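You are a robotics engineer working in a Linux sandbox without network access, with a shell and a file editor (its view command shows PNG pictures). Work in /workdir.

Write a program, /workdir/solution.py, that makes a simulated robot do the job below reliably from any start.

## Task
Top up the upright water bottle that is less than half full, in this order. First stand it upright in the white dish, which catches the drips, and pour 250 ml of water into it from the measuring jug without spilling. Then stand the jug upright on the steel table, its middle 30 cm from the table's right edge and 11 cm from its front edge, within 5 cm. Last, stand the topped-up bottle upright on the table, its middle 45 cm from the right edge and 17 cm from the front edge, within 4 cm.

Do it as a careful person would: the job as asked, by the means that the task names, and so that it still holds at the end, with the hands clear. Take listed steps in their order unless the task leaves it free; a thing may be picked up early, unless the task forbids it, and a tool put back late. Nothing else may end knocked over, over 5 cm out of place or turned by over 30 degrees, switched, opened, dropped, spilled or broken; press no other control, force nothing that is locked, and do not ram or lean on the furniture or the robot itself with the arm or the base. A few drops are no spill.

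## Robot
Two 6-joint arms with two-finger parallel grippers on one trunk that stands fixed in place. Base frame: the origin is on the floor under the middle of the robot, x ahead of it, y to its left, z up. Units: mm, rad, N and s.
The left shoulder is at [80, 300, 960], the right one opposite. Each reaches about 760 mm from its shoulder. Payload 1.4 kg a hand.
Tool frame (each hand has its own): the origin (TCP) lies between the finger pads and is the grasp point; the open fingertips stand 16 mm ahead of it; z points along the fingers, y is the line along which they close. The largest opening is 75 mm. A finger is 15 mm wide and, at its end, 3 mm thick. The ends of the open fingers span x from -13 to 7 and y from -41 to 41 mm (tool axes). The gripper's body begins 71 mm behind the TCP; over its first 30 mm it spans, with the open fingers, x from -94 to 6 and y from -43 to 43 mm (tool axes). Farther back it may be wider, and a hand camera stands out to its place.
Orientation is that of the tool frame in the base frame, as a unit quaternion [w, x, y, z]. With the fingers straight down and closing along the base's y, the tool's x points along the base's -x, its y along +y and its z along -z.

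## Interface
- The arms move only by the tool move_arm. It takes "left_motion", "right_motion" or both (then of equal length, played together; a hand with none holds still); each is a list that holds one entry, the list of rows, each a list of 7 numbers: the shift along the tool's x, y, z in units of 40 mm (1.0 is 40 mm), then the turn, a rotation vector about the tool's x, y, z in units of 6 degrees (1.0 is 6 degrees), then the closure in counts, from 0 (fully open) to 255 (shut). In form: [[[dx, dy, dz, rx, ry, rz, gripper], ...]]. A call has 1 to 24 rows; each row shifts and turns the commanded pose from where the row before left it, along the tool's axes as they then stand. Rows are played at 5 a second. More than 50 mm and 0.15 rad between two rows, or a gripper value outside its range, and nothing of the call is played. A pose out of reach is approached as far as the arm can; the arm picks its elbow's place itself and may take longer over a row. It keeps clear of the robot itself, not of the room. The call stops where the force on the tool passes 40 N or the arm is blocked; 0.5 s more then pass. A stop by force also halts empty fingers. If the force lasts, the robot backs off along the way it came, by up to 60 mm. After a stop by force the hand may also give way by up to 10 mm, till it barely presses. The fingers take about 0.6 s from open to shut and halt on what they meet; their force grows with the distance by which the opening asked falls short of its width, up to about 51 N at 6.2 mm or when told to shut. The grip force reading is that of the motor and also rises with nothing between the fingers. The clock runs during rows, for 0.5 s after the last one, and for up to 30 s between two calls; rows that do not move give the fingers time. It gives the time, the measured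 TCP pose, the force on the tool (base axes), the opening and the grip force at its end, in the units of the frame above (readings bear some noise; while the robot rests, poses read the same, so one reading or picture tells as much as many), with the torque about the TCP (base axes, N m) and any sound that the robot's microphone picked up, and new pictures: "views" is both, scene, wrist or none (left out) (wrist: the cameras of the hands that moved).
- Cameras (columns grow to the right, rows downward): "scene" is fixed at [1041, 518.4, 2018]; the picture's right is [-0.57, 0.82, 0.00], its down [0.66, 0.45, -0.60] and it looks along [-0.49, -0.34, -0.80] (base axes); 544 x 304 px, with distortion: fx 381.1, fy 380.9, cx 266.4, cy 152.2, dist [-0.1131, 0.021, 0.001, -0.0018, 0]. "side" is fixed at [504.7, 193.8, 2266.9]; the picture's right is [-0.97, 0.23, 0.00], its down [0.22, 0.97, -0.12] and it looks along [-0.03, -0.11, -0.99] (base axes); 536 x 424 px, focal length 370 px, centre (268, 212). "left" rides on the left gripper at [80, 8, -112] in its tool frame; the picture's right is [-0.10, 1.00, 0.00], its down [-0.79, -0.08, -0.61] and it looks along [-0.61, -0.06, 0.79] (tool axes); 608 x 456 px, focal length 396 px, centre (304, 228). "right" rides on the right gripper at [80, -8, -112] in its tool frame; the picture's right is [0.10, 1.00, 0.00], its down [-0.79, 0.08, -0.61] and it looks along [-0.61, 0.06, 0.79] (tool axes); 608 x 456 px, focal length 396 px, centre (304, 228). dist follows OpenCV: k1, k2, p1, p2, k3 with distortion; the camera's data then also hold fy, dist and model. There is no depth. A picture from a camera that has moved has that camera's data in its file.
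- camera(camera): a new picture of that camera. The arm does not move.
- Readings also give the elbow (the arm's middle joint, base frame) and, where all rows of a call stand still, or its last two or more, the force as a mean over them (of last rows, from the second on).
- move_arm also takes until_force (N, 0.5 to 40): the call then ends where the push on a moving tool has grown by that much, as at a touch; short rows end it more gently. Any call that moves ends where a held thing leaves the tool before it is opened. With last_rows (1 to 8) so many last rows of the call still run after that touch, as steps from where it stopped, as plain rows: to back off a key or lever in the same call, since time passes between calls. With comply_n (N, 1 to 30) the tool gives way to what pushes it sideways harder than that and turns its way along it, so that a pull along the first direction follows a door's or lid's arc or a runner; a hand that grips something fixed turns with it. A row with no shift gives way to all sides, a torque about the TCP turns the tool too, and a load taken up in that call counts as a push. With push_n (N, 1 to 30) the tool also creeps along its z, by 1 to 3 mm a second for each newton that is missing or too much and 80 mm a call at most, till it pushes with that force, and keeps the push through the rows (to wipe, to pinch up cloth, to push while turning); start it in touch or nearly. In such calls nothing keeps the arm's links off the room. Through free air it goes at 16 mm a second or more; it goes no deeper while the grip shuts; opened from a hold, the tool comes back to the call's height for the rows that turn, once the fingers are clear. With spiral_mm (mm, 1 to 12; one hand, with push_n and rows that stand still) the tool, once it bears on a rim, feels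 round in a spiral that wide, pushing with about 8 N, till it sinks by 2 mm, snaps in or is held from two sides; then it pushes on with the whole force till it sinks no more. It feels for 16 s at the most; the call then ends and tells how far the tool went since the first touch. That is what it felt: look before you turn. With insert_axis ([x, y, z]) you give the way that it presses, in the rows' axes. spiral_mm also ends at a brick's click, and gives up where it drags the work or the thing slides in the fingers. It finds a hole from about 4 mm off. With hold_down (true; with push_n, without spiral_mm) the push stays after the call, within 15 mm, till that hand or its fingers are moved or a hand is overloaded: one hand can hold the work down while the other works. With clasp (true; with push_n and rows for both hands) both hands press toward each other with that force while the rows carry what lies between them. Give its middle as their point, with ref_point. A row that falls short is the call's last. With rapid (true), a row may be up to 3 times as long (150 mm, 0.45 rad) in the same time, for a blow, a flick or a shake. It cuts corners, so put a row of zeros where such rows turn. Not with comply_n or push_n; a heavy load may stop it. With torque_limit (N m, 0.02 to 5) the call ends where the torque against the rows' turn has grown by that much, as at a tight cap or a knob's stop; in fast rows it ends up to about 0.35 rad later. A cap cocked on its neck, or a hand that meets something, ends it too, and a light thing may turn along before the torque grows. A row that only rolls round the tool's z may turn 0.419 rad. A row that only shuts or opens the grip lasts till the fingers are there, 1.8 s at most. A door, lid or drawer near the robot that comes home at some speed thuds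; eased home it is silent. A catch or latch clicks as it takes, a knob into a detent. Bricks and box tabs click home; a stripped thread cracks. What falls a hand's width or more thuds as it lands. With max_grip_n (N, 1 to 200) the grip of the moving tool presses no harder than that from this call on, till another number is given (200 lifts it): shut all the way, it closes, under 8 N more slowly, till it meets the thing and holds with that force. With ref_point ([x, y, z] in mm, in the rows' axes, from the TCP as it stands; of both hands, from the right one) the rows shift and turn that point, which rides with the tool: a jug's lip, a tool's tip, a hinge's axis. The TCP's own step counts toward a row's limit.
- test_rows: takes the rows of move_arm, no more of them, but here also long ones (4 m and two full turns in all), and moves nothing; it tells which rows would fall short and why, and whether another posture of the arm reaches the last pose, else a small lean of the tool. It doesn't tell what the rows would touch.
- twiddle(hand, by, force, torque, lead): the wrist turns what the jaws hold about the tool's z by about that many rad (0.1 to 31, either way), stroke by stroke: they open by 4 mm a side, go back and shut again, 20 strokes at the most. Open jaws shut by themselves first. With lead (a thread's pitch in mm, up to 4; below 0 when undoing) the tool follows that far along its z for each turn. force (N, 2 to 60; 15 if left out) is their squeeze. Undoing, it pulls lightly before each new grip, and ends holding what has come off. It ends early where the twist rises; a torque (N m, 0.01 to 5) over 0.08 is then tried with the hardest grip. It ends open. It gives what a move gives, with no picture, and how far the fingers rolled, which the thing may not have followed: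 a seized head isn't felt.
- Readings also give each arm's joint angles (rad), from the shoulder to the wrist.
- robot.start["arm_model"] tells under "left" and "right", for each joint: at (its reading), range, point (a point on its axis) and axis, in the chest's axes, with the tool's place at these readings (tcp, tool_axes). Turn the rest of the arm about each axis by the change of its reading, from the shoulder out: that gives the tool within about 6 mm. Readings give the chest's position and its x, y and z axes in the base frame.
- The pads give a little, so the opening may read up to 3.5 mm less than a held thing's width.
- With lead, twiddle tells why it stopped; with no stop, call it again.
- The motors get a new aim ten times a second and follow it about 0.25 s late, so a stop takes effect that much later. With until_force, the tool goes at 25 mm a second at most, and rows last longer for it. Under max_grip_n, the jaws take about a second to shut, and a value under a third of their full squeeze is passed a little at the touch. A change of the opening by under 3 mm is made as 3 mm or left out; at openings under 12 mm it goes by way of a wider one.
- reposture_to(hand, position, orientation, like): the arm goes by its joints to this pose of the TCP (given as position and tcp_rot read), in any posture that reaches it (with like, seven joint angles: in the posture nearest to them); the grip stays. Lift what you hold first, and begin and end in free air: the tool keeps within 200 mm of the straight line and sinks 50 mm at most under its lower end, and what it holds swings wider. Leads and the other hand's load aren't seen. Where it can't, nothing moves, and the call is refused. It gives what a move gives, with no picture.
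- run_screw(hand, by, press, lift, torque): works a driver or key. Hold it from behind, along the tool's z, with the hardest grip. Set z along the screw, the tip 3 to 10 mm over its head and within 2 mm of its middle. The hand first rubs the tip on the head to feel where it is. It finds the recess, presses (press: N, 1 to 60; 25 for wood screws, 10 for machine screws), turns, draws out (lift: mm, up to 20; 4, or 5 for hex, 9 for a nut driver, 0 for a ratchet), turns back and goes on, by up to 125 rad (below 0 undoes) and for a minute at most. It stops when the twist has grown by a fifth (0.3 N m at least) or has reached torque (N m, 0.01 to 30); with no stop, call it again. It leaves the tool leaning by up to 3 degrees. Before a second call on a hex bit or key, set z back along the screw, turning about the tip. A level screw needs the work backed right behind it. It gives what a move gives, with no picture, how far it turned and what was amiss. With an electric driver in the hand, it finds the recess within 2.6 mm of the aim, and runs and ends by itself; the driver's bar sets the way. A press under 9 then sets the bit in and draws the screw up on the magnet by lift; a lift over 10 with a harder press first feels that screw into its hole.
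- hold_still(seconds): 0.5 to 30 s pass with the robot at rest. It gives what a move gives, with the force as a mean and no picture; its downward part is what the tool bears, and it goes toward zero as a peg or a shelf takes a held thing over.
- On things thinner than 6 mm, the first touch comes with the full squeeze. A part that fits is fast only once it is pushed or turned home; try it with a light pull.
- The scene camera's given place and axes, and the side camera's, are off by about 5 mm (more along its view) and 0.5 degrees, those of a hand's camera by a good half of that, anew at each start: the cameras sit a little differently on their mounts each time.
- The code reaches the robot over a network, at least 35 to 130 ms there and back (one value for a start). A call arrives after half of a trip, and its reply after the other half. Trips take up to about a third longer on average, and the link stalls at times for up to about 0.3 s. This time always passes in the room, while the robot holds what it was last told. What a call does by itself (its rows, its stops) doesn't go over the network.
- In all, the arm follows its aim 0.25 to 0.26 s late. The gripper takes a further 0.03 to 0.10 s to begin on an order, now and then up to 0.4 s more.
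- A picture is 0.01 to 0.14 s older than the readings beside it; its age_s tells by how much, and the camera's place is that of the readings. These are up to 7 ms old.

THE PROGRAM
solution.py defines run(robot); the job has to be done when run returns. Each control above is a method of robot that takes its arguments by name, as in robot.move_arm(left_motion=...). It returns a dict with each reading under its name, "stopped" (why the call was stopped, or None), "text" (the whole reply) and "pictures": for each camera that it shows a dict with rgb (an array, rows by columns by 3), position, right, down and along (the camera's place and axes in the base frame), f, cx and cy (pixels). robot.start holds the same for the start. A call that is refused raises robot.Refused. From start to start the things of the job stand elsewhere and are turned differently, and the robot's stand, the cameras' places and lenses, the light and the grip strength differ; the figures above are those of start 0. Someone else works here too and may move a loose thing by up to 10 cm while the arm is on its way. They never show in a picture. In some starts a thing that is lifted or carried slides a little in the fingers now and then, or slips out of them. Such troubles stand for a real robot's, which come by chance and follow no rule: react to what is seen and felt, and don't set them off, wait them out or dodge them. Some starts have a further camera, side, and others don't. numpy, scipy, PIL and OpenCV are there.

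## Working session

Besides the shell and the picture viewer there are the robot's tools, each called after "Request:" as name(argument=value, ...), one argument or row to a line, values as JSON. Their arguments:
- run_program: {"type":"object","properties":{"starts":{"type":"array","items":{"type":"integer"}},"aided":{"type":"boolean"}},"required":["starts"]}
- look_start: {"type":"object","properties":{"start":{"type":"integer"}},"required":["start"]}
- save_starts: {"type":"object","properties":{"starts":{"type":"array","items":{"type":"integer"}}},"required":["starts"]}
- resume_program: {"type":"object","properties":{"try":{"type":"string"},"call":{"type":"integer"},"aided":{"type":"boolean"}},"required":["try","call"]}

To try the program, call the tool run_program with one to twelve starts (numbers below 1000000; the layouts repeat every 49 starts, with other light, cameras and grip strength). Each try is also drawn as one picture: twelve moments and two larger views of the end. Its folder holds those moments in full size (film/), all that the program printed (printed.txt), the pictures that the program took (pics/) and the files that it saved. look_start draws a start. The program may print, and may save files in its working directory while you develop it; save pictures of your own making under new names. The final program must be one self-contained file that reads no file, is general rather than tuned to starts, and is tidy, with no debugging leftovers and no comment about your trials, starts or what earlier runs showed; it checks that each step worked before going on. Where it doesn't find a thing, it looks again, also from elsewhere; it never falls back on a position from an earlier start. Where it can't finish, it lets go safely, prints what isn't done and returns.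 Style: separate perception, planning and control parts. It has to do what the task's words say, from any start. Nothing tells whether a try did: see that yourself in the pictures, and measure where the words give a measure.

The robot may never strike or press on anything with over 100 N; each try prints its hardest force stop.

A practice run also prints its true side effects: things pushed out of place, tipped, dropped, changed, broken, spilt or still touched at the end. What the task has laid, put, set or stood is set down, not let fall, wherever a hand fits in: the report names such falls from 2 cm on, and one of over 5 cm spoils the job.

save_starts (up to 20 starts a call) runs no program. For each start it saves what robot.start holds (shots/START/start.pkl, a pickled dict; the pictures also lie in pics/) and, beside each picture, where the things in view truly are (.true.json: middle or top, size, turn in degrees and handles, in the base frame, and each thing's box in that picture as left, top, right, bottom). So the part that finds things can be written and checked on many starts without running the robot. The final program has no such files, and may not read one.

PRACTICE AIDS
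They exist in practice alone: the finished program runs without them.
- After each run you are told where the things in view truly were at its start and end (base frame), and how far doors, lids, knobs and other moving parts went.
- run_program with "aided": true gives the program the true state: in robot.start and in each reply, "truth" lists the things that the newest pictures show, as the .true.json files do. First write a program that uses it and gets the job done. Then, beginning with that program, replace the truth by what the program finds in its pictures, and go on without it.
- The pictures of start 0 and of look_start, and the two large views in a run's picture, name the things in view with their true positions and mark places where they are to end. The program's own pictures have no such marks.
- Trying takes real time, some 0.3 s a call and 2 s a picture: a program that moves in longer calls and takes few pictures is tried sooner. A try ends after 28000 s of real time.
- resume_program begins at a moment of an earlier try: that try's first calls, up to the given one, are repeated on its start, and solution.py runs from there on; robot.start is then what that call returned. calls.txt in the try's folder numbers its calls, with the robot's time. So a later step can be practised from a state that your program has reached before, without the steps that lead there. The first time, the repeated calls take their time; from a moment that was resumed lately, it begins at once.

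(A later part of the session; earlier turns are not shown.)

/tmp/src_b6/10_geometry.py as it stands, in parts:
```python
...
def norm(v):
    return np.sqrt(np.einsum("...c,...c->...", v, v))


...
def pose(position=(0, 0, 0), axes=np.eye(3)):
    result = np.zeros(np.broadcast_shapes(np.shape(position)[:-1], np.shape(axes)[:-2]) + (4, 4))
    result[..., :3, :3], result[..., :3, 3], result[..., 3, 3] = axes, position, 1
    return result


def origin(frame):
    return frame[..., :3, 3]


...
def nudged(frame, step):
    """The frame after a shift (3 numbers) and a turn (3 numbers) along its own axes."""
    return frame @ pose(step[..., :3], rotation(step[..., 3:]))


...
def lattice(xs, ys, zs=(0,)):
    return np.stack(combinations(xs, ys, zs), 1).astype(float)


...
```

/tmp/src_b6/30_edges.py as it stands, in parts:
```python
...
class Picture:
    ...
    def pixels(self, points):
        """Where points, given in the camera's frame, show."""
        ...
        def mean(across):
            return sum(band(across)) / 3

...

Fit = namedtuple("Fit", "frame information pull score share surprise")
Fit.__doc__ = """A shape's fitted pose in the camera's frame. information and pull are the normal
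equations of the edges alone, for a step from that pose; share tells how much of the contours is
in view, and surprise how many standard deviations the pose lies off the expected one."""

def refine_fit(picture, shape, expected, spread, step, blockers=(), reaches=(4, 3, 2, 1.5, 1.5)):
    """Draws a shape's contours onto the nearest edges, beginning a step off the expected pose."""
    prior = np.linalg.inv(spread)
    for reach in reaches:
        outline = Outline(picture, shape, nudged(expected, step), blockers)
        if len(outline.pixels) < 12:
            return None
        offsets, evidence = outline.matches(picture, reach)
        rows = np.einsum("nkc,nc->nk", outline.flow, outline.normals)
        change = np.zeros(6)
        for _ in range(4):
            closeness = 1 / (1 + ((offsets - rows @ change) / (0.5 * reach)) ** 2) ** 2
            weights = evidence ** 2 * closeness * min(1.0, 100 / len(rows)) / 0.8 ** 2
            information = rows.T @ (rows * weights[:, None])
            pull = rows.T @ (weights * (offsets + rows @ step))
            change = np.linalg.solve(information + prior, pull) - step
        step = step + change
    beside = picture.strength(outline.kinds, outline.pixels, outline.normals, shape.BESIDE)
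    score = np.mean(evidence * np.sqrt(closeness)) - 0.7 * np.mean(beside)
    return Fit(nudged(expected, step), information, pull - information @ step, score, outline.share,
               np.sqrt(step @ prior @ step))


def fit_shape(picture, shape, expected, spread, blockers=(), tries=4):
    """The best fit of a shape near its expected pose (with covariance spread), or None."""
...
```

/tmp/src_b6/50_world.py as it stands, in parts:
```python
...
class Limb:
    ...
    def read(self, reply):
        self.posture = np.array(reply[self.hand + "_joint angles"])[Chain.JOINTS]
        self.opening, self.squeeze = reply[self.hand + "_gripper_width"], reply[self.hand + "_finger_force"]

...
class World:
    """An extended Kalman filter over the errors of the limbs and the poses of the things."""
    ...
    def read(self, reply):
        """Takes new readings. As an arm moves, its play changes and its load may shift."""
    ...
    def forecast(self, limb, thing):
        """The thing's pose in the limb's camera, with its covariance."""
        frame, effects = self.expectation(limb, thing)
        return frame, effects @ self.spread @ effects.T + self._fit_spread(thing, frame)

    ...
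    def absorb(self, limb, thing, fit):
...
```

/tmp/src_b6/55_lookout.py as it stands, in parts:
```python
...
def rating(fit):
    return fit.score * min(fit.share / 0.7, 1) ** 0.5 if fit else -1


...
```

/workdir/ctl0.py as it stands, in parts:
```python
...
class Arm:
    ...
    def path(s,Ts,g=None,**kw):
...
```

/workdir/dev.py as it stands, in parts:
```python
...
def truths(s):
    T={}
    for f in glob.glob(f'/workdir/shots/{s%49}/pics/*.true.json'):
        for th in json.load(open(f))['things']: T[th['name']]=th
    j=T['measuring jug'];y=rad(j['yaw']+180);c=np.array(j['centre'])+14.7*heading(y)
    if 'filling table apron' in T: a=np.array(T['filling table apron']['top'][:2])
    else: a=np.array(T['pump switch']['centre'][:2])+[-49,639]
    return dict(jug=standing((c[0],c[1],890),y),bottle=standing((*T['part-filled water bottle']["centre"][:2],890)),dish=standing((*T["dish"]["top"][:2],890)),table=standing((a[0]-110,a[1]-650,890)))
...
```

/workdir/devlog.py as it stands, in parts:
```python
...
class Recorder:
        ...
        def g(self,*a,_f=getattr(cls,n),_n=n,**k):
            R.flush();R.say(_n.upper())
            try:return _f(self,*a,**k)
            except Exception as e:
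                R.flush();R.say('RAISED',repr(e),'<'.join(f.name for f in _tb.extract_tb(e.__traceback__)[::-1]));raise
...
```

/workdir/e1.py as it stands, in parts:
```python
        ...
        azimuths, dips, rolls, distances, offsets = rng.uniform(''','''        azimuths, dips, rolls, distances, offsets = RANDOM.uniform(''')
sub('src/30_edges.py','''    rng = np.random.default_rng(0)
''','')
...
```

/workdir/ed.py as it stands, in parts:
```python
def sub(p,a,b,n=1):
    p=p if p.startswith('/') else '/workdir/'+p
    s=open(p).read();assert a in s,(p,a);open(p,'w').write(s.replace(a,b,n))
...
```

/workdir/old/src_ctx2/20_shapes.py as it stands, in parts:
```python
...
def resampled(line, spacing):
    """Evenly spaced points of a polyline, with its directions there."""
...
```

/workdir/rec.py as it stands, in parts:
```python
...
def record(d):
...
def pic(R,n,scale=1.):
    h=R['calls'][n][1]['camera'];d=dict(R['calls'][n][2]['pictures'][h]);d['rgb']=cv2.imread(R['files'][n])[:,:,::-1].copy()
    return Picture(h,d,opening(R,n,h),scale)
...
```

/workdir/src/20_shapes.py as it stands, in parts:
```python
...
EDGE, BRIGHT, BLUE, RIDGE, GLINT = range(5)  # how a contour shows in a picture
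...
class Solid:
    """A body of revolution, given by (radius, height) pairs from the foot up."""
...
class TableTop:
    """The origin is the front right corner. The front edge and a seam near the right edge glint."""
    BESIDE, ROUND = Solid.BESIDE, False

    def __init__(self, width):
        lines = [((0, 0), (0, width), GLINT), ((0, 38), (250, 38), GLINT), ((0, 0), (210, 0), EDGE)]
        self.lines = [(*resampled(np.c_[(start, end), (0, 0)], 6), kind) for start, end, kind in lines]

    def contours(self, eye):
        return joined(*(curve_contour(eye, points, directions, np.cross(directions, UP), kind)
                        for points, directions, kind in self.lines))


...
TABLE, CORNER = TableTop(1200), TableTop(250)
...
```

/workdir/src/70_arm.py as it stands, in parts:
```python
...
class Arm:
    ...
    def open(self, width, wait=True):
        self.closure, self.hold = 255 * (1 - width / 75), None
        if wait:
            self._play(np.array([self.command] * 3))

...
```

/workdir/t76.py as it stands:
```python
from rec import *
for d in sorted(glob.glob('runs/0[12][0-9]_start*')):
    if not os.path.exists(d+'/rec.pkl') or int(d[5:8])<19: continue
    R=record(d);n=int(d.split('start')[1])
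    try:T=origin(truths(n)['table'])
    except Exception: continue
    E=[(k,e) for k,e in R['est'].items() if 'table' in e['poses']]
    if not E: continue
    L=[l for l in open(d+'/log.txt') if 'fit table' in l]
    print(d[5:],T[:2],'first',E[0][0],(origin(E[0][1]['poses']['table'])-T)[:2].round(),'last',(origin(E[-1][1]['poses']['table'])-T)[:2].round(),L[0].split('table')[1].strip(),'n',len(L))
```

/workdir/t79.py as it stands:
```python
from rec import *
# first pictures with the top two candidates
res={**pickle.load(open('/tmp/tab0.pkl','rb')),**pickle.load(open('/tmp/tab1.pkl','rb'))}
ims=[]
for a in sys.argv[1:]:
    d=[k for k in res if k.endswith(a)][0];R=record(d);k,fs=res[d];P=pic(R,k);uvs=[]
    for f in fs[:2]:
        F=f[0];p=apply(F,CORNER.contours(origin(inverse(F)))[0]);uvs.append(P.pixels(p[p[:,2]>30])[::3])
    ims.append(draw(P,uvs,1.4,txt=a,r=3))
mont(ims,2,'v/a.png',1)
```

View /workdir/v/b.png

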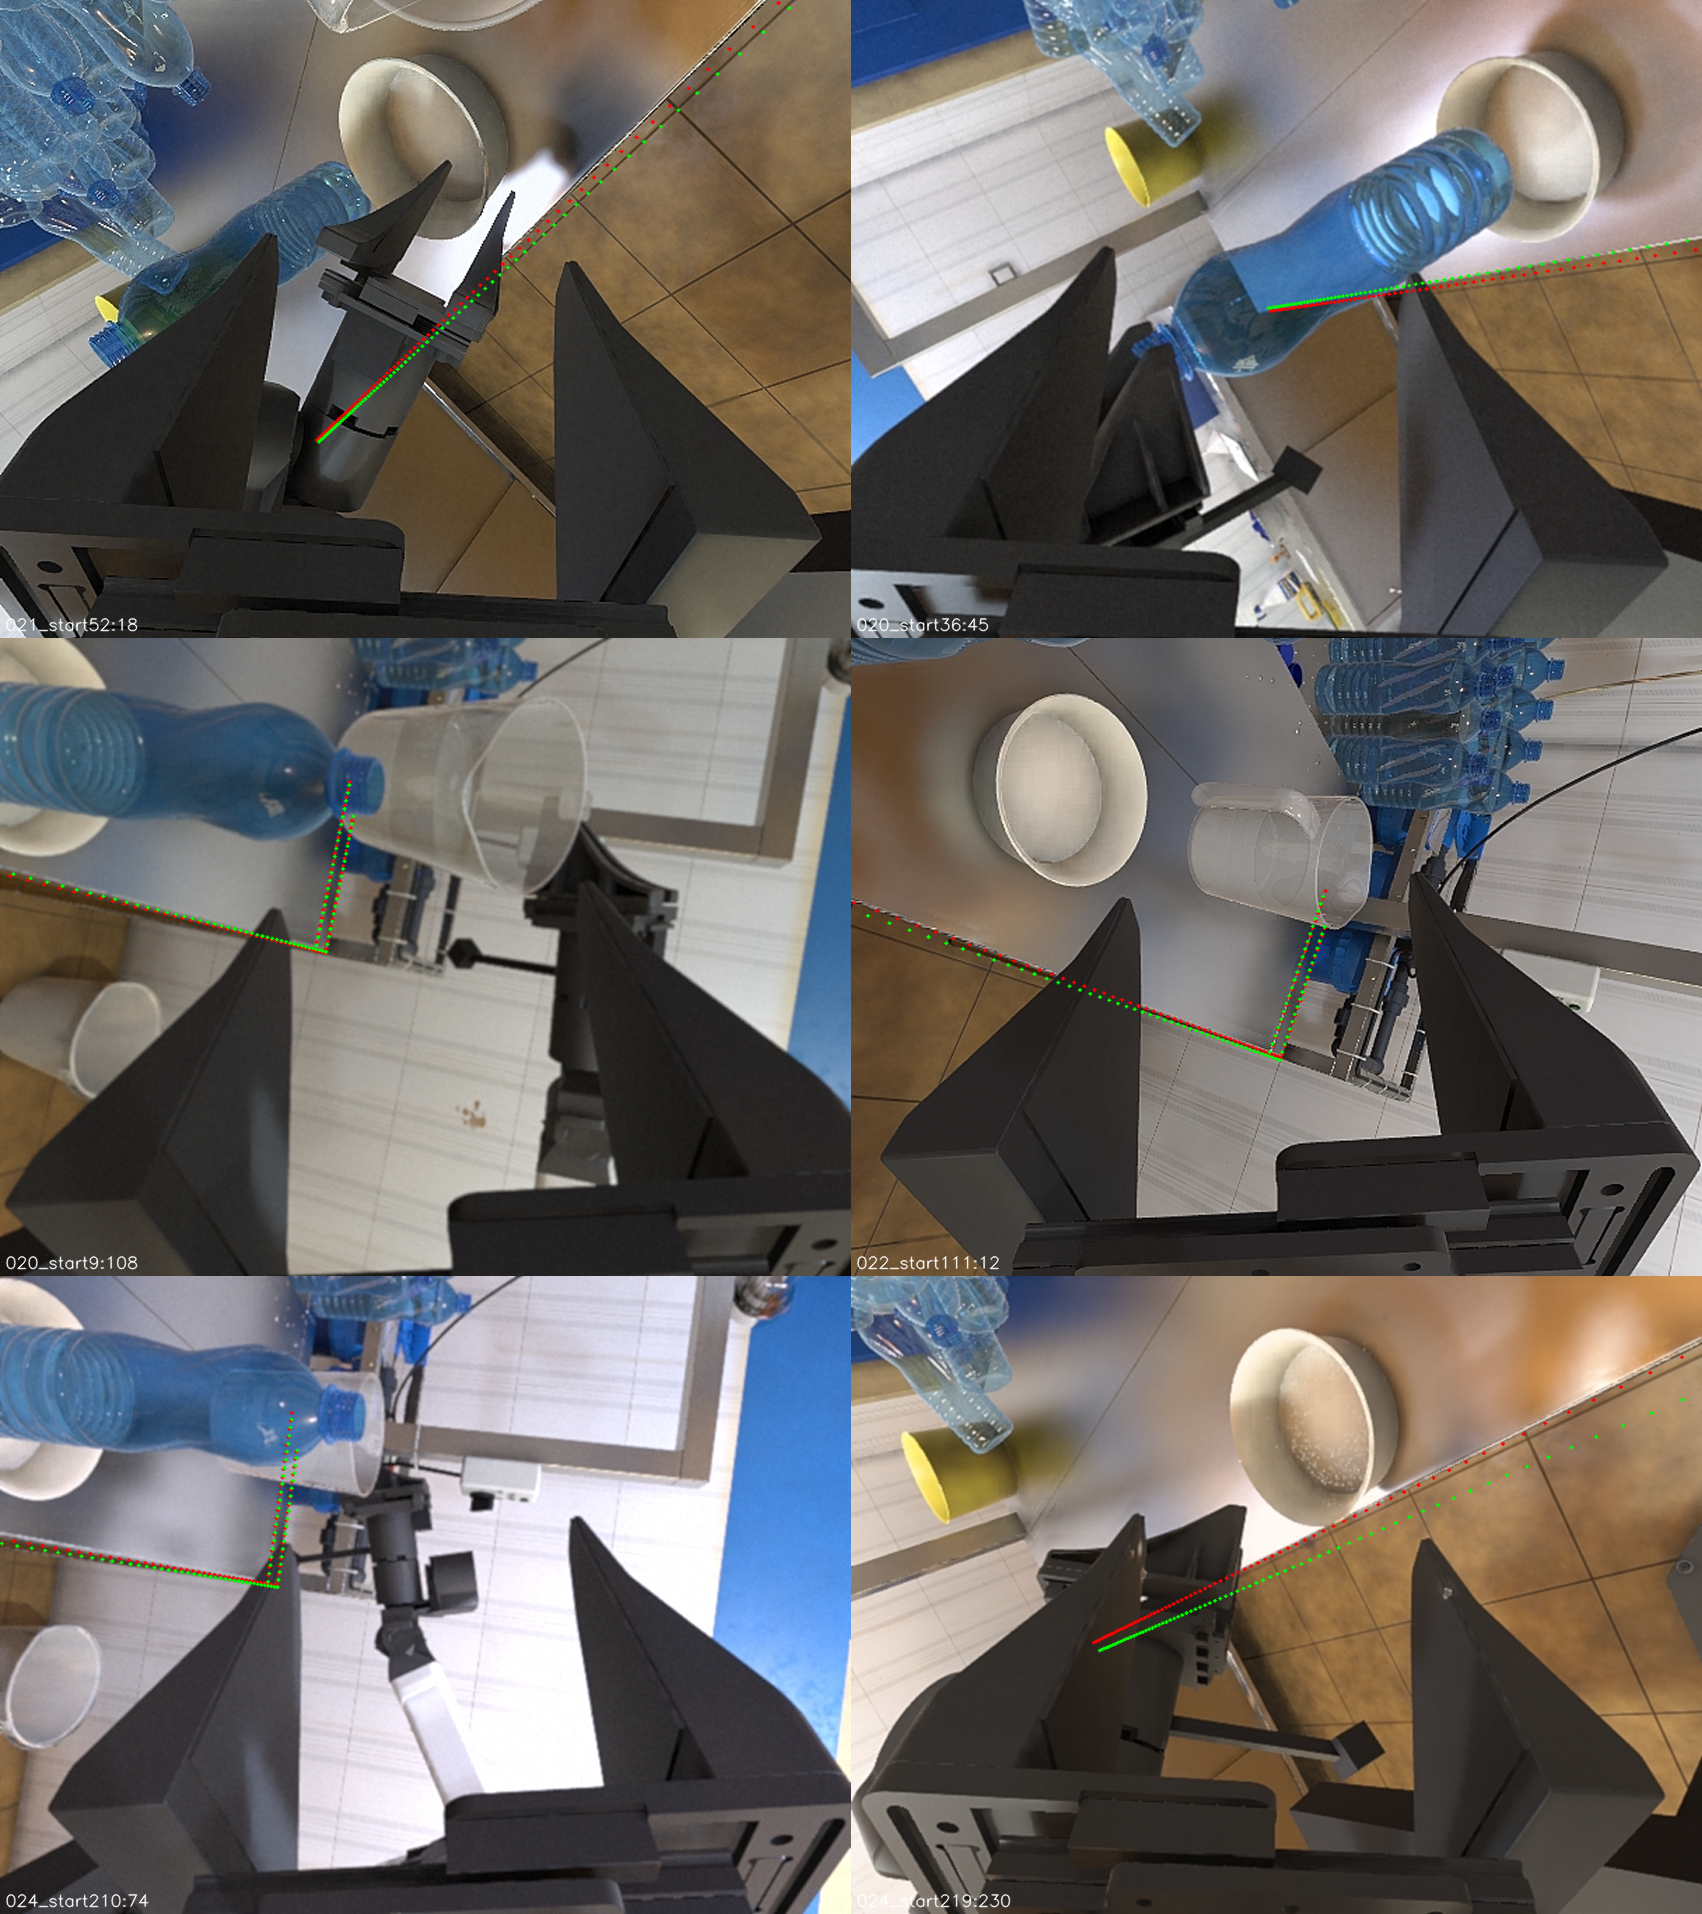

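```bash
cd /workdir && export OMP_NUM_THREADS=1 OPENBLAS_NUM_THREADS=1 && rm -rf /tmp/src_b7 && cp -r src /tmp/src_b7 && python3 - <<'E'
import sys;sys.path.insert(0,'/workdir')
from ed import *
sub('src/20_shapes.py','''    """The origin is the front right corner. The front edge and a seam near the right edge glint."""
    BESIDE, ROUND = Solid.BESIDE, False

    def __init__(self, width):
        lines = [((0, 0), (0, width), GLINT), ((0, 38), (250, 38), GLINT), ((0, 0), (210, 0), EDGE)]
        self.lines = [(*resampled(np.c_[(start, end), (0, 0)], 6), kind) for start, end, kind in lines]
''','''    """The origin is the front right corner. The front edge shines, and a seam near the right edge glints."""
    BESIDE, ROUND = Solid.BESIDE, False
    KINDS = [RIDGE, GLINT, EDGE]  # of the front edge, the seam and the right edge

    def __init__(self, width):
        lines = [((0, 0), (0, width)), ((0, 38), (250, 38)), ((0, 0), (210, 0))]
        self.lines = [(*resampled(np.c_[ends, (0, 0)], 6), kind) for ends, kind in zip(lines, self.KINDS)]
''')
sub('src/30_edges.py','''Fit = namedtuple("Fit", "frame information pull score share surprise")
Fit.__doc__ = """A shape's fitted pose in the camera's frame. information and pull are the normal
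equations of the edges alone, for a step from that pose; share tells how much of the contours is
in view, and surprise how many standard deviations the pose lies off the expected one."""''','''Fit = namedtuple("Fit", "frame information pull score kind_scores share surprise")
Fit.__doc__ = """A shape's fitted pose in the camera's frame. information and pull are the normal
equations of the edges alone, for a step from that pose; kind_scores rate each kind of contour apart;
share tells how much of the contours is in view, and surprise how many standard deviations the pose
lies off the expected one."""''')
sub('src/30_edges.py','''    score = np.mean(evidence * np.sqrt(closeness)) - 0.7 * np.mean(beside)
    return Fit(nudged(expected, step), information, pull - information @ step, score, outline.share,
               np.sqrt(step @ prior @ step))''','''    scores = evidence * np.sqrt(closeness) - 0.7 * beside.mean(1)
    groups = outline.kinds == np.arange(GLINT + 1)[:, None]
    return Fit(nudged(expected, step), information, pull - information @ step, scores.mean(),
               groups @ scores / np.maximum(groups.sum(1), 15), outline.share, np.sqrt(step @ prior @ step))''')
E
cat > t78.py <<'E'
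from rec import *
# all candidate corner fits in each run's first picture, with per-line scores
res={}
part=int(sys.argv[1])
for d in sorted(glob.glob('runs/0[12][0-9]_start*'))[part::2]:
    if not os.path.exists(d+'/rec.pkl') or int(d[5:8])<17: continue
    R=record(d);n=int(d.split('start')[1]);T=origin(truths(n)['table'])
    W=World(R['start']);k=min(R['est'])
    for c in range(1,k):W.read(R['calls'][c][2])
    L=W.limbs['right'];P=pic(R,k);frame,spread=W.forecast(L,W.table);spread[:2,:2]/=9;fits=[]
    t=time.time()
    for off in lattice((-80,-40,0,40,80),(-80,-40,0,40,80)):
        f=fit_shape(P,CORNER,frame@pose(off),spread,[],tries=3)
        if f:fits.append(f)
    t=time.time()-t
    wk=lambda f:f.kind_scores[CORNER.KINDS].min()
    fits.sort(key=lambda f:-(rating(f)+(wk(f)>0.1)));keep=[]
    for f in fits:
        c=P.pixels(origin(f.frame))
        if all(norm(c-P.pixels(origin(g.frame)))>6 for g in keep):keep.append(f)
    res[d]=(k,keep[:6]);W.absorb(L,W.table,keep[0])
    print(d[5:],T[:2],(W.table.spot-T)[:2].round(),f'{t:.0f}s',' | '.join(f"{rating(f):.2f} x{sum(norm(P.pixels(origin(f.frame))-P.pixels(origin(g.frame)))<6 for g in fits)} {f.kind_scores[CORNER.KINDS]}" for f in keep[:2]),'maxweak2',max([wk(f) for f in keep[1:]]).round(2),flush=True)
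pickle.dump({d:(k,[tuple(f) for f in fs]) for d,(k,fs) in res.items()},open(f'/tmp/tab{part}.pkl','wb'))
E
(timeout 570 python3 t78.py 0 > /tmp/a0.txt 2>&1 & timeout 570 python3 t78.py 1 > /tmp/a1.txt 2>&1; wait); sort /tmp/a0.txt /tmp/a1.txt | cut -c1-200
```

```text
017_start1 [ 525. -480.] [ 9. -6.] 3s 0.54 x8 [0.81 0.29 0.58] | 0.28 x3 [0.18 0.24 0.42] maxweak2 0.18
017_start14 [ 475. -530.] [ 7. -9.] 4s 0.52 x12 [0.74 0.4  0.47] | 0.37 x3 [0.79 0.   0.47] maxweak2 0.05
017_start21 [ 425. -580.] [-3.  7.] 4s 0.45 x12 [0.61 0.3  0.42] | 0.33 x2 [0.69 0.   0.34] maxweak2 0.06
017_start23 [ 475. -480.] [ 2. 17.] 3s 0.43 x8 [0.8  0.32 0.29] | 0.30 x5 [0.51 0.   0.43] maxweak2 0.09
017_start28 [ 525. -580.] [-0. -1.] 3s 0.54 x10 [0.73 0.46 0.44] | 0.26 x3 [0.33 0.2  0.24] maxweak2 0.2
017_start35 [ 475. -530.] [3. 4.] 3s 0.56 x14 [0.7  0.46 0.52] | 0.36 x4 [0.2  0.47 0.38] maxweak2 0.2
017_start5 [ 425. -530.] [4. 2.] 3s 0.57 x14 [0.71 0.5  0.5 ] | 0.43 x1 [0.7  0.   0.65] maxweak2 0.02
017_start6 [ 525. -480.] [-16.  16.] 3s 0.39 x8 [0.53 0.52 0.37] | 0.27 x6 [0.32 0.15 0.37] maxweak2 0.22
018_start1 [ 525. -480.] [-7.  5.] 3s 0.45 x8 [0.78 0.47 0.34] | 0.32 x7 [0.39 0.21 0.37] maxweak2 0.21
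018_start14 [ 475. -530.] [ 5. -9.] 3s 0.50 x13 [0.72 0.38 0.43] | 0.38 x2 [0.78 0.01 0.49] maxweak2 0.07
018_start23 [ 475. -480.] [-11.  11.] 4s 0.45 x9 [0.81 0.4  0.27] | 0.45 x1 [0.81 0.   0.66] maxweak2 0.09
018_start28 [ 525. -580.] [4. 1.] 3s 0.54 x12 [0.74 0.49 0.39] | 0.27 x3 [0.36 0.24 0.21] maxweak2 0.21
018_start35 [ 475. -530.] [ 3. -2.] 4s 0.63 x15 [0.83 0.51 0.52] | 0.54 x3 [ 0.83 -0.    0.69] maxweak2 0.02
018_start50 [ 525. -480.] [-14.  -7.] 4s 0.58 x6 [0.81 0.52 0.45] | 0.24 x1 [0.11 0.33 0.27] maxweak2 0.18
018_start6 [ 525. -480.] [-9. 15.] 2s 0.38 x8 [0.79 0.46 0.24] | 0.27 x7 [0.32 0.14 0.37] maxweak2 0.19
018_start77 [ 525. -580.] [5. 2.] 4s 0.53 x11 [0.78 0.45 0.32] | 0.27 x3 [0.36 0.13 0.34] maxweak2 0.18
019_start14 [ 475. -530.] [ 7. -6.] 3s 0.53 x14 [0.74 0.39 0.49] | 0.37 x2 [0.79 0.01 0.46] maxweak2 0.04
019_start21 [ 425. -580.] [ 1. -5.] 3s 0.47 x11 [0.65 0.29 0.47] | 0.36 x2 [0.66 0.   0.42] maxweak2 0.03
019_start23 [ 475. -480.] [ 1. 22.] 3s 0.47 x10 [0.79 0.43 0.3 ] | 0.19 x1 [0.15 0.29 0.1 ] maxweak2 0.1
019_start28 [ 525. -580.] [ 3. 24.] 3s 0.57 x12 [0.8  0.5  0.43] | 0.28 x4 [0.36 0.19 0.3 ] maxweak2 0.19
019_start35 [ 475. -530.] [3. 1.] 4s 0.63 x20 [0.82 0.49 0.55] | 0.47 x1 [ 0.84 -0.01  0.53] maxweak2 0.04
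019_start5 [ 425. -530.] [0. 3.] 4s 0.58 x10 [0.71 0.53 0.49] | 0.46 x3 [0.72 0.   0.71] maxweak2 0.09
019_start50 [ 525. -480.] [-18.  -1.] 3s 0.52 x8 [0.76 0.52 0.42] | 0.27 x2 [0.19 0.3  0.3 ] maxweak2 0.19
019_start6 [ 525. -480.] [-13.  13.] 3s 0.36 x7 [0.67 0.4  0.27] | 0.27 x6 [0.33 0.15 0.37] maxweak2 0.15
020_start11 [ 475. -580.] [-6. -9.] 4s 0.49 x17 [0.76 0.35 0.35] | 0.41 x5 [0.78 0.01 0.49] maxweak2 0.01
020_start19 [ 525. -580.] [ 0. 18.] 3s 0.51 x13 [0.78 0.4  0.4 ] | 0.33 x2 [0.42 0.31 0.28] maxweak2 0.28
020_start24 [ 475. -580.] [-3. 21.] 3s 0.56 x14 [0.77 0.56 0.44] | 0.41 x1 [0.77 0.02 0.64] maxweak2 0.04
020_start25 [ 475. -530.] [ -4. -11.] 4s 0.62 x14 [0.81 0.47 0.58] | 0.53 x5 [0.84 0.01 0.68] maxweak2 0.04
020_start36 [ 475. -480.] [-38.   5.] 4s 0.55 x11 [0.82 0.58 0.22] | 0.34 x2 [0.7  0.14 0.16] maxweak2 0.15
020_start38 [ 425. -580.] [ 2. -2.] 3s 0.52 x10 [0.72 0.39 0.44] | 0.28 x3 [0.11 0.4  0.32] maxweak2 0.11
020_start55 [ 525. -480.] [-36.   3.] 3s 0.66 x9 [0.9  0.63 0.49] | 0.43 x1 [0.24 0.6  0.42] maxweak2 0.24
020_start9 [ 475. -530.] [-1.  2.] 3s 0.58 x13 [0.67 0.64 0.47] | 0.44 x2 [0.32 0.49 0.44] maxweak2 0.32
021_start49 [ 425. -530.] [ 1. 15.] 3s 0.52 x14 [0.74 0.47 0.37] | 0.35 x2 [0.52 0.17 0.35] maxweak2 0.17
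021_start51 [ 525. -530.] [-14.   1.] 4s 0.54 x18 [0.73 0.51 0.42] | 0.27 x1 [0.46 0.27 0.1 ] maxweak2 0.1
021_start52 [ 525. -530.] [-15.  -4.] 3s 0.60 x12 [0.85 0.56 0.4 ] | 0.36 x3 [0.24 0.49 0.38] maxweak2 0.24
021_start53 [ 475. -580.] [16. 11.] 3s 0.56 x15 [0.77 0.43 0.47] | 0.42 x6 [ 0.8  -0.    0.49] maxweak2 0.03
021_start56 [ 475. -480.] [ -6. -15.] 3s 0.47 x10 [0.79 0.36 0.34] | 0.25 x1 [0.33 0.15 0.31] maxweak2 0.15
021_start57 [ 475. -530.] [-9.  3.] 3s 0.51 x13 [0.78 0.5  0.27] | 0.42 x3 [0.82 0.01 0.57] maxweak2 0.08
021_start59 [ 425. -530.] [-26.  15.] 3s 0.55 x10 [0.34 0.68 0.49] | 0.32 x1 [0.15 0.42 0.34] maxweak2 0.15
021_start61 [ 425. -530.] [0. 3.] 4s 0.59 x13 [0.73 0.58 0.46] | 0.28 x1 [0.28 0.41 0.13] maxweak2 0.13
022_start111 [ 475. -580.] [ 1. -1.] 2s 0.50 x12 [0.77 0.34 0.38] | 0.38 x5 [0.8  0.   0.41] maxweak2 0.04
022_start113 [ 525. -530.] [12.  3.] 4s 0.56 x10 [0.78 0.45 0.45] | 0.31 x6 [0.34 0.29 0.29] maxweak2 0.29
022_start114 [ 475. -530.] [-1. -9.] 2s 0.60 x14 [0.78 0.5  0.51] | 0.50 x4 [0.81 0.   0.65] maxweak2 0.08
022_start115 [ 525. -530.] [-13.  -8.] 3s 0.58 x11 [0.84 0.64 0.3 ] | 0.36 x1 [0.48 0.23 0.41] maxweak2 0.3
022_start116 [ 475. -530.] [ 3. -4.] 2s 0.50 x9 [0.75 0.4  0.39] | 0.45 x6 [ 0.8  -0.01  0.6 ] maxweak2 0.04
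022_start118 [ 525. -580.] [-16. -16.] 4s 0.51 x6 [0.75 0.34 0.42] | 0.21 x3 [0.21 0.21 0.21] maxweak2 0.21
022_start120 [ 475. -530.] [-2.  4.] 3s 0.53 x17 [0.78 0.54 0.31] | 0.30 x1 [0.43 0.19 0.33] maxweak2 0.19
022_start124 [ 475. -480.] [ 4. -4.] 3s 0.59 x9 [0.77 0.51 0.51] | 0.34 x2 [0.25 0.38 0.34] maxweak2 0.25
023_start174 [ 475. -530.] [7. 1.] 3s 0.52 x10 [0.75 0.43 0.42] | 0.21 x1 [0.33 0.14 0.17] maxweak2 0.14
023_start176 [ 475. -480.] [5. 0.] 3s 0.53 x9 [0.73 0.45 0.43] | 0.35 x3 [0.32 0.37 0.36] maxweak2 0.32
023_start177 [ 475. -530.] [-6. -3.] 2s 0.58 x11 [0.83 0.61 0.29] | 0.43 x3 [0.22 0.67 0.37] maxweak2 0.22
023_start178 [ 475. -530.] [-3. 12.] 3s 0.55 x15 [0.78 0.5  0.37] | 0.27 x1 [0.35 0.16 0.32] maxweak2 0.16
023_start179 [ 475. -530.] [11.  5.] 2s 0.50 x12 [0.76 0.34 0.39] | 0.44 x5 [ 0.77 -0.    0.57] maxweak2 0.02
023_start180 [ 475. -530.] [ 4. -4.] 3s 0.48 x15 [0.7  0.4  0.38] | 0.30 x1 [0.38 0.25 0.28] maxweak2 0.25
023_start181 [ 425. -530.] [ 5. -2.] 3s 0.57 x12 [0.64 0.55 0.53] | 0.37 x2 [ 0.6  -0.    0.57] maxweak2 0.05
023_start184 [ 425. -530.] [ 1. 21.] 3s 0.49 x13 [0.5  0.47 0.5 ] | 0.43 x1 [0.21 0.47 0.57] maxweak2 0.21
024_start201 [ 425. -530.] [5. 2.] 3s 0.54 x13 [0.66 0.55 0.42] | 0.32 x1 [-0.06  0.54  0.46] maxweak2 0.03
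024_start210 [ 475. -530.] [-2.  3.] 3s 0.57 x16 [0.8  0.51 0.37] | 0.30 x1 [0.18 0.42 0.28] maxweak2 0.18
024_start214 [ 475. -530.] [4. 4.] 3s 0.57 x13 [0.8  0.43 0.47] | 0.49 x5 [0.84 0.01 0.63] maxweak2 0.03
024_start219 [ 475. -480.] [-29.  15.] 3s 0.61 x8 [0.85 0.65 0.36] | 0.43 x1 [0.04 0.65 0.37] maxweak2 0.1
024_start224 [ 525. -580.] [ 1. -7.] 3s 0.45 x7 [0.75 0.33 0.29] | 0.24 x2 [0.25 0.12 0.35] maxweak2 0.12
024_start225 [ 475. -480.] [ 3. -1.] 2s 0.60 x14 [0.77 0.51 0.54] | 0.38 x2 [0.16 0.45 0.51] maxweak2 0.16
024_start228 [ 475. -530.] [ 1. -9.] 3s 0.61 x12 [0.82 0.6  0.37] | 0.26 x1 [0.38 0.16 0.27] maxweak2 0.16
024_start231 [ 475. -530.] [ 7. 27.] 2s 0.50 x15 [0.78 0.4  0.37] | 0.27 x2 [0.3 0.3 0.2] maxweak2 0.2
```

```bash
cd /workdir && export OMP_NUM_THREADS=1 OPENBLAS_NUM_THREADS=1 && timeout 200 python3 t79.py 019_start6 021_start59 023_start184 020_start36 && cp v/a.png v/b.png; timeout 300 python3 t76.py | awk '{print}' | cut -c1-100
```

```text
019_start14 [ 475. -530.] first 4 [ 6. -6.] last [ 5. -1.] 0.47 sh0.93 su1.9 n 22
019_start21 [ 425. -580.] first 4 [ 3. -2.] last [-13.   3.] 0.41 sh1.00 su2.0 n 8
019_start23 [ 475. -480.] first 4 [ 2. -1.] last [17.  5.] 0.46 sh0.72 su2.5 n 14
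019_start28 [ 525. -580.] first 4 [-1. 19.] last [-9.  0.] 0.49 sh0.94 su1.4 n 11
019_start35 [ 475. -530.] first 4 [ 3. -0.] last [-7. -2.] 0.57 sh0.98 su1.6 n 16
019_start5 [ 425. -530.] first 4 [1. 3.] last [-11.   1.] 0.51 sh0.96 su3.2 n 12
019_start50 [ 525. -480.] first 4 [-18.  -1.] last [4. 2.] 0.52 sh0.62 su3.0 n 17
019_start6 [ 525. -480.] first 4 [-23.  19.] last [-3.  7.] 0.39 sh0.51 su1.1 n 7
020_start11 [ 475. -580.] first 4 [-1. -8.] last [-0.  1.] 0.44 sh1.00 su1.9 n 17
020_start19 [ 525. -580.] first 4 [ 0. 14.] last [3. 6.] 0.45 sh0.94 su2.8 n 21
020_start24 [ 475. -580.] first 4 [-9. 22.] last [-4.  7.] 0.52 sh0.83 su1.6 n 16
020_start25 [ 475. -530.] first 4 [ -5. -12.] last [-1.  1.] 0.56 sh0.99 su1.9 n 22
020_start36 [ 475. -480.] first 4 [-35.   6.] last [-8.  3.] 0.50 sh0.99 su2.6 n 16
020_start38 [ 425. -580.] first 4 [ 3. -1.] last [-3.  3.] 0.46 sh1.00 su3.1 n 15
020_start55 [ 525. -480.] first 4 [-36.   3.] last [0. 5.] 0.63 sh0.88 su2.2 n 13
020_start9 [ 475. -530.] first 4 [-8. 21.] last [2. 4.] 0.55 sh0.79 su2.2 n 11
021_start49 [ 425. -530.] first 4 [ 1. 16.] last [-8.  5.] 0.48 sh0.96 su3.6 n 13
021_start51 [ 525. -530.] first 4 [-13.   2.] last [4. 3.] 0.49 sh0.90 su1.9 n 21
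021_start52 [ 525. -530.] first 4 [-14.  -2.] last [6. 8.] 0.55 sh0.89 su2.6 n 16
021_start53 [ 475. -580.] first 4 [ 9. 20.] last [14.  2.] 0.45 sh1.00 su2.1 n 13
021_start56 [ 475. -480.] first 4 [ -7. -15.] last [4. 3.] 0.43 sh0.80 su2.3 n 23
021_start57 [ 475. -530.] first 4 [-8.  4.] last [11.  2.] 0.47 sh0.93 su2.4 n 15
021_start59 [ 425. -530.] first 4 [-26.  16.] last [-10.   5.] 0.54 sh0.79 su2.9 n 11
021_start61 [ 425. -530.] first 4 [-2.  9.] last [-2.  6.] 0.49 sh0.96 su2.9 n 18
022_start111 [ 475. -580.] first 4 [1. 0.] last [ 7. -5.] 0.44 sh1.00 su2.3 n 20
022_start113 [ 525. -530.] first 4 [13.  2.] last [ 1. -0.] 0.51 sh0.88 su1.8 n 26
022_start114 [ 475. -530.] first 4 [-1. -8.] last [5. 3.] 0.54 sh1.00 su1.8 n 15
022_start115 [ 525. -530.] first 4 [-15.  -6.] last [-6.  6.] 0.53 sh0.90 su2.2 n 17
022_start116 [ 475. -530.] first 4 [ 3. -4.] last [13.  5.] 0.45 sh0.92 su2.0 n 15
022_start118 [ 525. -580.] first 4 [-19. -18.] last [-9.  2.] 0.45 sh1.00 su1.4 n 20
022_start120 [ 475. -530.] first 4 [-1.  6.] last [6. 4.] 0.49 sh0.91 su3.1 n 14
022_start124 [ 475. -480.] first 4 [ 4. -4.] last [ 6. -0.] 0.54 sh0.83 su1.1 n 17
023_start174 [ 475. -530.] first 4 [7. 2.] last [3. 4.] 0.48 sh0.80 su1.5 n 11
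023_start176 [ 475. -480.] first 4 [ 4. 39.] last [-14.  36.] 0.47 sh0.63 su1.1 n 17
023_start177 [ 475. -530.] first 4 [-8. -2.] last [5. 2.] 0.52 sh0.94 su2.3 n 20
023_start178 [ 475. -530.] first 4 [-2.  5.] last [-2.  9.] 0.50 sh0.85 su3.0 n 14
023_start179 [ 475. -530.] first 4 [10.  0.] last [ 1. -2.] 0.45 sh1.00 su1.5 n 12
023_start180 [ 475. -530.] first 4 [ 7. -1.] last [8. 1.] 0.43 sh0.91 su1.9 n 16
023_start181 [ 425. -530.] first 4 [-54.  26.] last [-20.  26.] 0.48 sh0.80 su2.4 n 16
023_start184 [ 425. -530.] first 4 [-39.  31.] last [-2. 14.] 0.46 sh0.72 su3.0 n 17
024_start201 [ 425. -530.] first 4 [-55.  20.] last [-67.  -1.] 0.52 sh0.73 su2.2 n 4
024_start210 [ 475. -530.] first 4 [-2.  5.] last [3. 3.] 0.52 sh1.00 su2.3 n 17
024_start214 [ 475. -530.] first 4 [0. 2.] last [11.  5.] 0.52 sh1.00 su2.0 n 19
024_start219 [ 475. -480.] first 4 [-30.  13.] last [15.  6.] 0.56 sh0.87 su1.4 n 20
024_start224 [ 525. -580.] first 4 [-1. -5.] last [-9. -2.] 0.39 sh0.96 su1.4 n 13
024_start225 [ 475. -480.] first 4 [ 2. -2.] last [-11.   0.] 0.56 sh0.85 su0.8 n 17
024_start228 [ 475. -530.] first 4 [-2. -8.] last [6. 0.] 0.56 sh0.98 su3.1 n 19
024_start231 [ 475. -530.] first 4 [3. 5.] last [-7. -1.] 0.45 sh0.92 su1.6 n 14
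```

View /workdir/v/b.png

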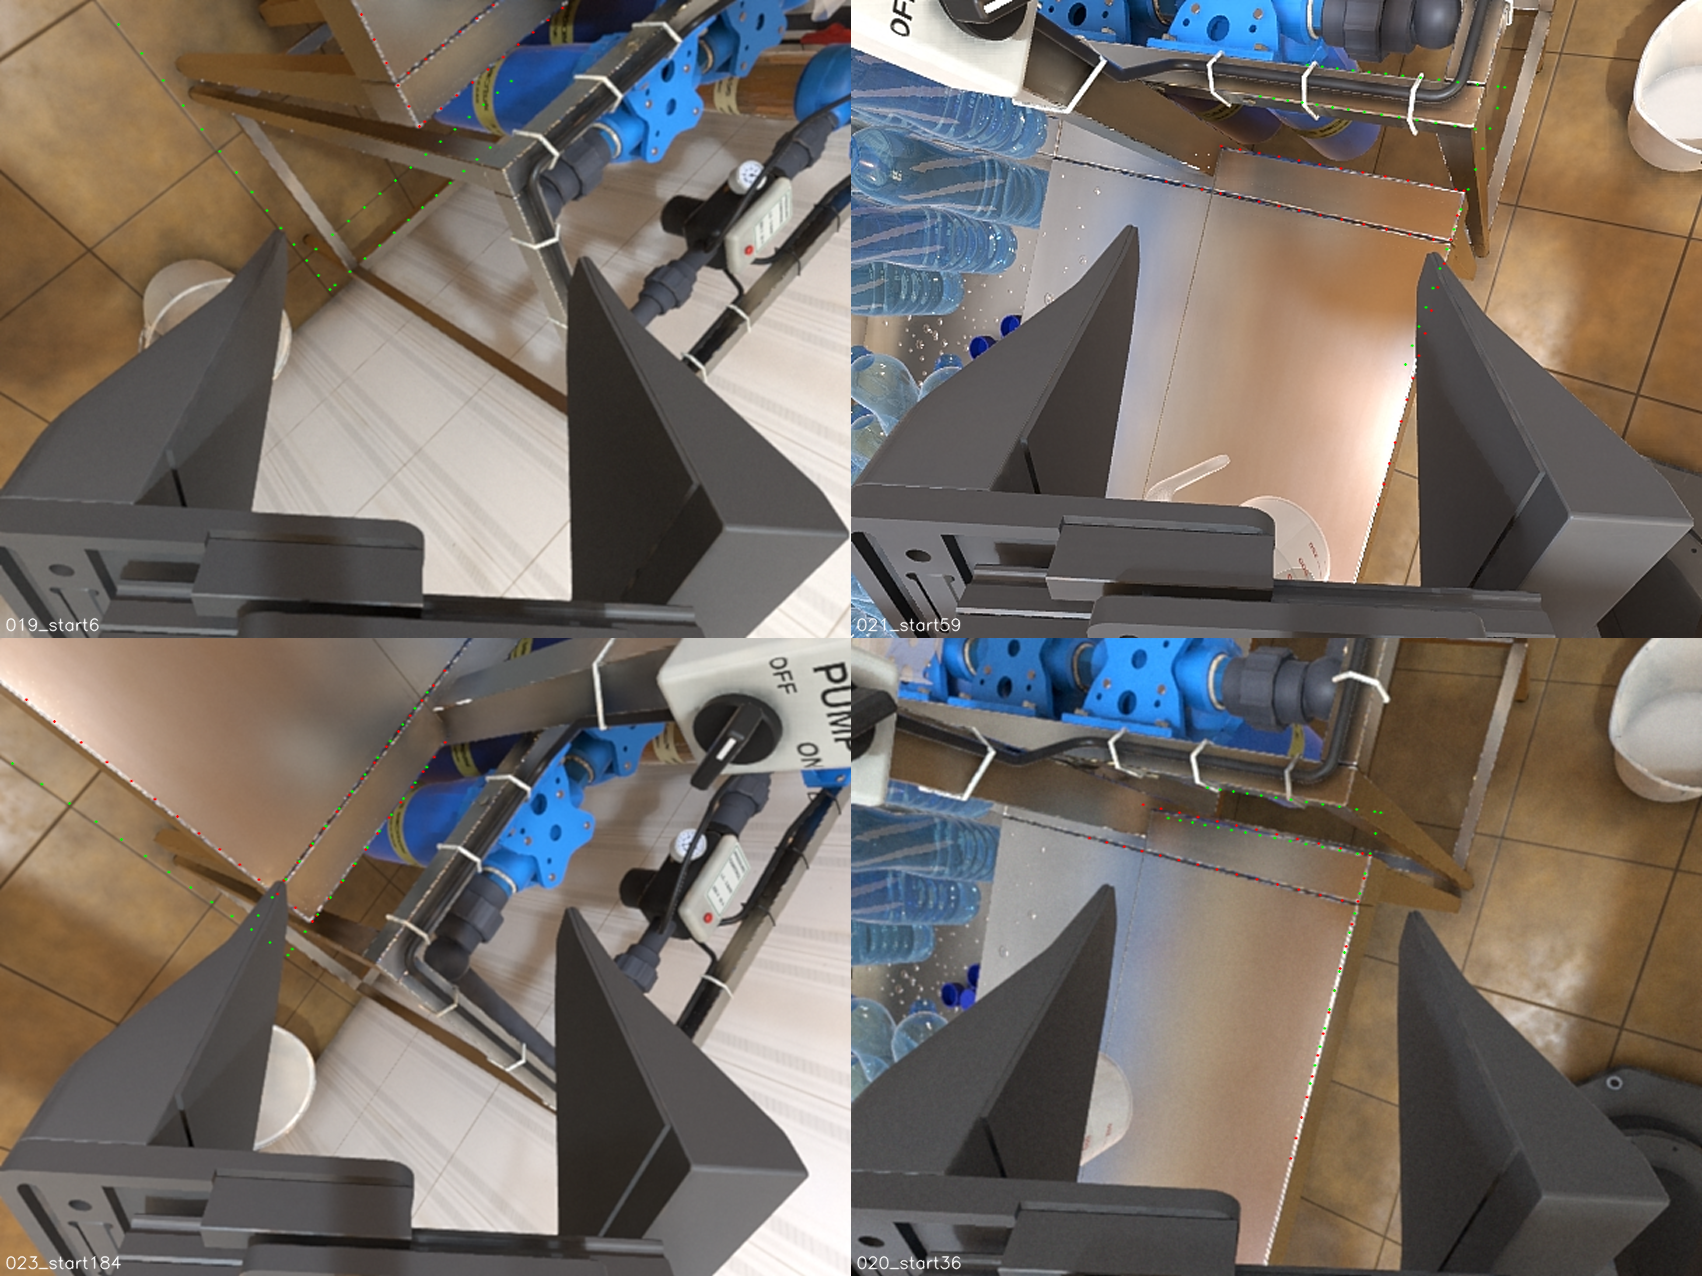

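```bash
cd /workdir && export OMP_NUM_THREADS=1 OPENBLAS_NUM_THREADS=1 && grep -n "table" src/60_plan.py src/85_pour.py; grep -n "def lattice" -A6 src/10_geometry.py; sed -n '/def view/,/^class /p' src/60_plan.py | head -90; grep -n "TABLE\|table" mock2.py
```

```text
src/60_plan.py:13:    """0 where the value is comfortable, 1 where it is nil, and more below that."""
src/60_plan.py:29:    FURNITURE = np.array([  # boxes from the table's corner
src/60_plan.py:30:        [(0, -600, -900), (900, 1400, 0)],  # the table
src/60_plan.py:39:        While a thing is missing, the hand keeps above all that may stand on the table."""
src/60_plan.py:42:        self.boxes = np.r_[boxes + world.table.spot, self.TRUNK]
src/60_plan.py:50:    def distance(self, points, table=True):
src/60_plan.py:51:        boxes = self.boxes if table else self.boxes[1:]
src/60_plan.py:59:    def clearance(self, postures, opening=75.0, table=True):
src/60_plan.py:61:        return (self.distance(balls.centres, table) - balls.radii).min(-1)
src/60_plan.py:64:        return self.distance(apply(frames, thing.shape.skin), table=False).min(-1)
src/60_plan.py:68:        The grips are high enough to clear the table."""
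src/60_plan.py:72:        gaps = self.clearance(postures, opening, table=False)
src/60_plan.py:94:        """A posture from which the sets of points show large, unhidden and against the bare table.
src/60_plan.py:131:        x, y, _ = np.moveaxis(behind - self.world.table.spot, -1, 0)
src/60_plan.py:306:        edge = origin(ends)[:, 0] - self.world.table.spot[0]
src/60_plan.py:315:        goal = world.table.spot + JUG_GOAL
src/60_plan.py:319:        room = Room(world, self.pourer, [jug], [(world.bottle, pose(world.table.spot + BOTTLE_GOAL))], NOWHERE)
src/60_plan.py:382:            costs = self._end_costs(spots, world.table.spot + BOTTLE_GOAL + disc(BOTTLE_LEEWAY, 4)).min(1)
src/60_plan.py:386:        gaps = np.min([room.distance(dish.spot + share * (spots - dish.spot) + UP * 35, table=False)
src/60_plan.py:390:                      + unease(apart(spots, world.table.spot + JUG_GOAL) - 90, 70))[1:]
src/60_plan.py:397:        spots = world.table.spot + BOTTLE_GOAL + disc(130, 3)
src/60_plan.py:401:                 + 2 * unease(room.distance(spots + UP * 100, table=False) - 32, 25))
src/60_plan.py:405:        """For spots near the table's edge or near the end of the limbs' reach."""
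src/60_plan.py:407:        return unease(reach - distances, 50) + 2 * unease(spots[:, 0] - self.world.table.spot[0] - 35, 25)
src/60_plan.py:427:        off = apart(bottles, self.world.table.spot + BOTTLE_GOAL)
121:def lattice(xs, ys, zs=(0,)):
122-    return np.stack(combinations(xs, ys, zs), 1).astype(float)
123-
124-
125-def disc(radius, spacing):
126-    """The points of a level grid within a circle, the middle first."""
127-    steps = spacing * np.arange(-(radius // spacing), radius // spacing + 1)
    def view(self, room, sights, liking, shunned=()):
        """A posture from which the sets of points show large, unhidden and against the bare table.
        liking rates the camera's place; shunned are places that were of no use."""
        limb = room.limb

        def cost(postures):
            cameras = limb.camera(postures)
            eyes = origin(cameras)
            total = (3 * unease(room.clearance(postures), 70) + unease(limb.chain.margin(postures), 0.15)
                     + 0.1 * norm(postures - limb.posture))
            total += sum(self._sight_cost(room, cameras, points) for points in sights) / len(sights)
            total += sum(2 * unease(norm(eyes - eye), 200) for eye in shunned)
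            return total + liking(eyes)

        best = best_posture(cost, self._aimed_postures(limb, np.concatenate(sights).mean(0)), 0.06, 360)
        return limb.posture if cost(limb.posture[None])[0] < cost(best[None])[0] + 0.15 else best

    @staticmethod
    def _aimed_postures(limb, target):
        """Random postures that have the target in the clear part of the picture."""
        azimuths, dips, rolls, distances, offsets = RANDOM.uniform(
            (-1.6, 0.1, -2.1, 260, 0.1), (1.6, 1.4, 2.1, 560, 0.45), (2500, 5)).T
        sights = tool_pose(target, bearing(target - limb.shoulder) + azimuths, dips)
        cameras = (sights @ standing(np.outer(-distances, UP), rolls + np.pi / 2)
                   @ pose(axes=rotation(np.outer(offsets, (-1, 0, 0)))))
        postures, misses = limb.chain.solve(cameras @ inverse(limb.mount))
        return np.r_[[limb.posture], postures[(misses < 30) & (limb.chain.margin(postures) > -0.15)]]

    def _sight_cost(self, room, cameras, points):
        points = points[::max(len(points) // 20, 1)]
        eyes = origin(cameras)[:, None]
        inside = room.limb.lens.depth_in_view(apply(inverse(cameras), points))
        hidden = np.clip(1 - inside / 25, 0, 1) + np.maximum(-inside, 0) / 500
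        blocked = np.clip(1 - room.arm.sight_gaps(eyes, points[::5]).min(-1) / 20, 0, 1)
        screened = sum(np.clip(1 - screen.sight_gaps(eyes, points).min(-1) / 15, 0, 1).mean(1)
                       for screen in self._screens(points.mean(0)))
        rays = points - eyes
        behind = points + rays * ((points[:, 2] - TABLE_HEIGHT) / np.maximum(-rays[..., 2], 1))[..., None]
        x, y, _ = np.moveaxis(behind - self.world.table.spot, -1, 0)
        cluttered = np.clip(np.maximum.reduce([(x - 280) / 150, -y / 300, -x / 600, (y - 1300) / 300]), 0, 1)
        distance = norm(rays.mean(1))
        return (4 * hidden.mean(1) + 2 * blocked.mean(1) + 3 * screened + 0.8 * cluttered.mean(1)
                + distance / 400 + 4 * unease(distance, 260))

    def _screens(self, target):
        """The standing things that may hide a target."""
        return [Balls(apply(thing.pose, thing.shape.axis[::2]), thing.shape.radius_at(thing.shape.axis[::2, 2]))
                for thing in (self.world.bottle, self.world.jug)
                if thing.found and not thing.holder and apart(thing.spot, target) > 60]

    def route(self, room, start, goal, opening):
        """Postures that lead to the goal, straight or by one or two stops, or None."""
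        def corners(stops):
            rows = np.c_[np.tile(start, (len(stops), 1)), stops, np.tile(goal, (len(stops), 1))]
            return rows.reshape(len(stops), -1, 6)

        def clearances(stops, count):
            ways, shares = corners(stops)[:, :, None], np.linspace(0, 1, count)[:, None]
            return room.clearance(ways[:, :-1] + np.diff(ways, axis=1) * shares, opening).reshape(len(stops), -1)

        def cost(stops):
            ways = corners(stops)
            return (norm(np.diff(ways, axis=1)).sum(1) + 3 * (unease(clearances(stops, 9), 40) ** 2).sum(1)
                    + 10 * unease(room.limb.chain.margin(ways[:, 1:-1]), 0.1).sum(1))

        gaps = clearances(np.zeros((1, 0)), 50)[0]
        ends = min(gaps[0], gaps[-1])
        if gaps.min() > min(30, ends - 3):
            return goal[None]
        for count in (1, 2, 2):
            shares = RANDOM.uniform(size=(300, count, 1))
            scatter = RANDOM.normal(size=(300, count, 6)) * RANDOM.uniform(0.1, 0.6, (300, 1, 1))
            draws = (start + (goal - start) * np.sort(shares, 1) + scatter).reshape(300, -1)
            stops = best_posture(cost, draws, 0.15, 72)
            if clearances(stops[None], 25).min() > min(15, ends - 5):
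                return corners(stops[None])[0, 1:]
        return None


class Handler:
14:        s.table=T['table'];s.dish,s.bottle,s.jug=Obj('dish',DISH,T['dish']),Obj('bottle',BOTTLE,T['bottle']),Obj('jug',JUG,T['jug'])
83:            bx=Room.FURNITURE+origin(s.table);e=B.centres[:,None];g=(box_distance(np.maximum(bx[:,0]-e,e-bx[:,1]))-B.radii[:,None]).min(0)
95:            o=s.things[s.rng.integers(3)];F=shifted(o.frame,heading(s.rng.uniform(0,7))*s.rng.uniform(40,100));rel=origin(F)-origin(s.table)
167:        blend(mask([px(s.table,lattice(np.linspace(0,600,20),np.linspace(0,1300,30)))]),(125,122,120))
168:        for pts,_,k in TABLE.lines[:2]:line(px(s.table,pts),(230,230,225))
194:        t=origin(s.table);j=apart(apply(s.jug.frame,(-14.7,0,0)),t+JUG_GOAL);j2=apart(origin(s.jug.frame),t+JUG_GOAL);b=apart(origin(s.bottle.frame),t+BOTTLE_GOAL);d=apart(origin(s.dish.frame),s.home)
209:            trace(Job,'find_table find_things stand_bottle_in_dish stand_bottle_on_table move_dish turn_jug take_jug pour stand_jug'.split(),M);trace(Pour,['_stream','_pause'],M)
```

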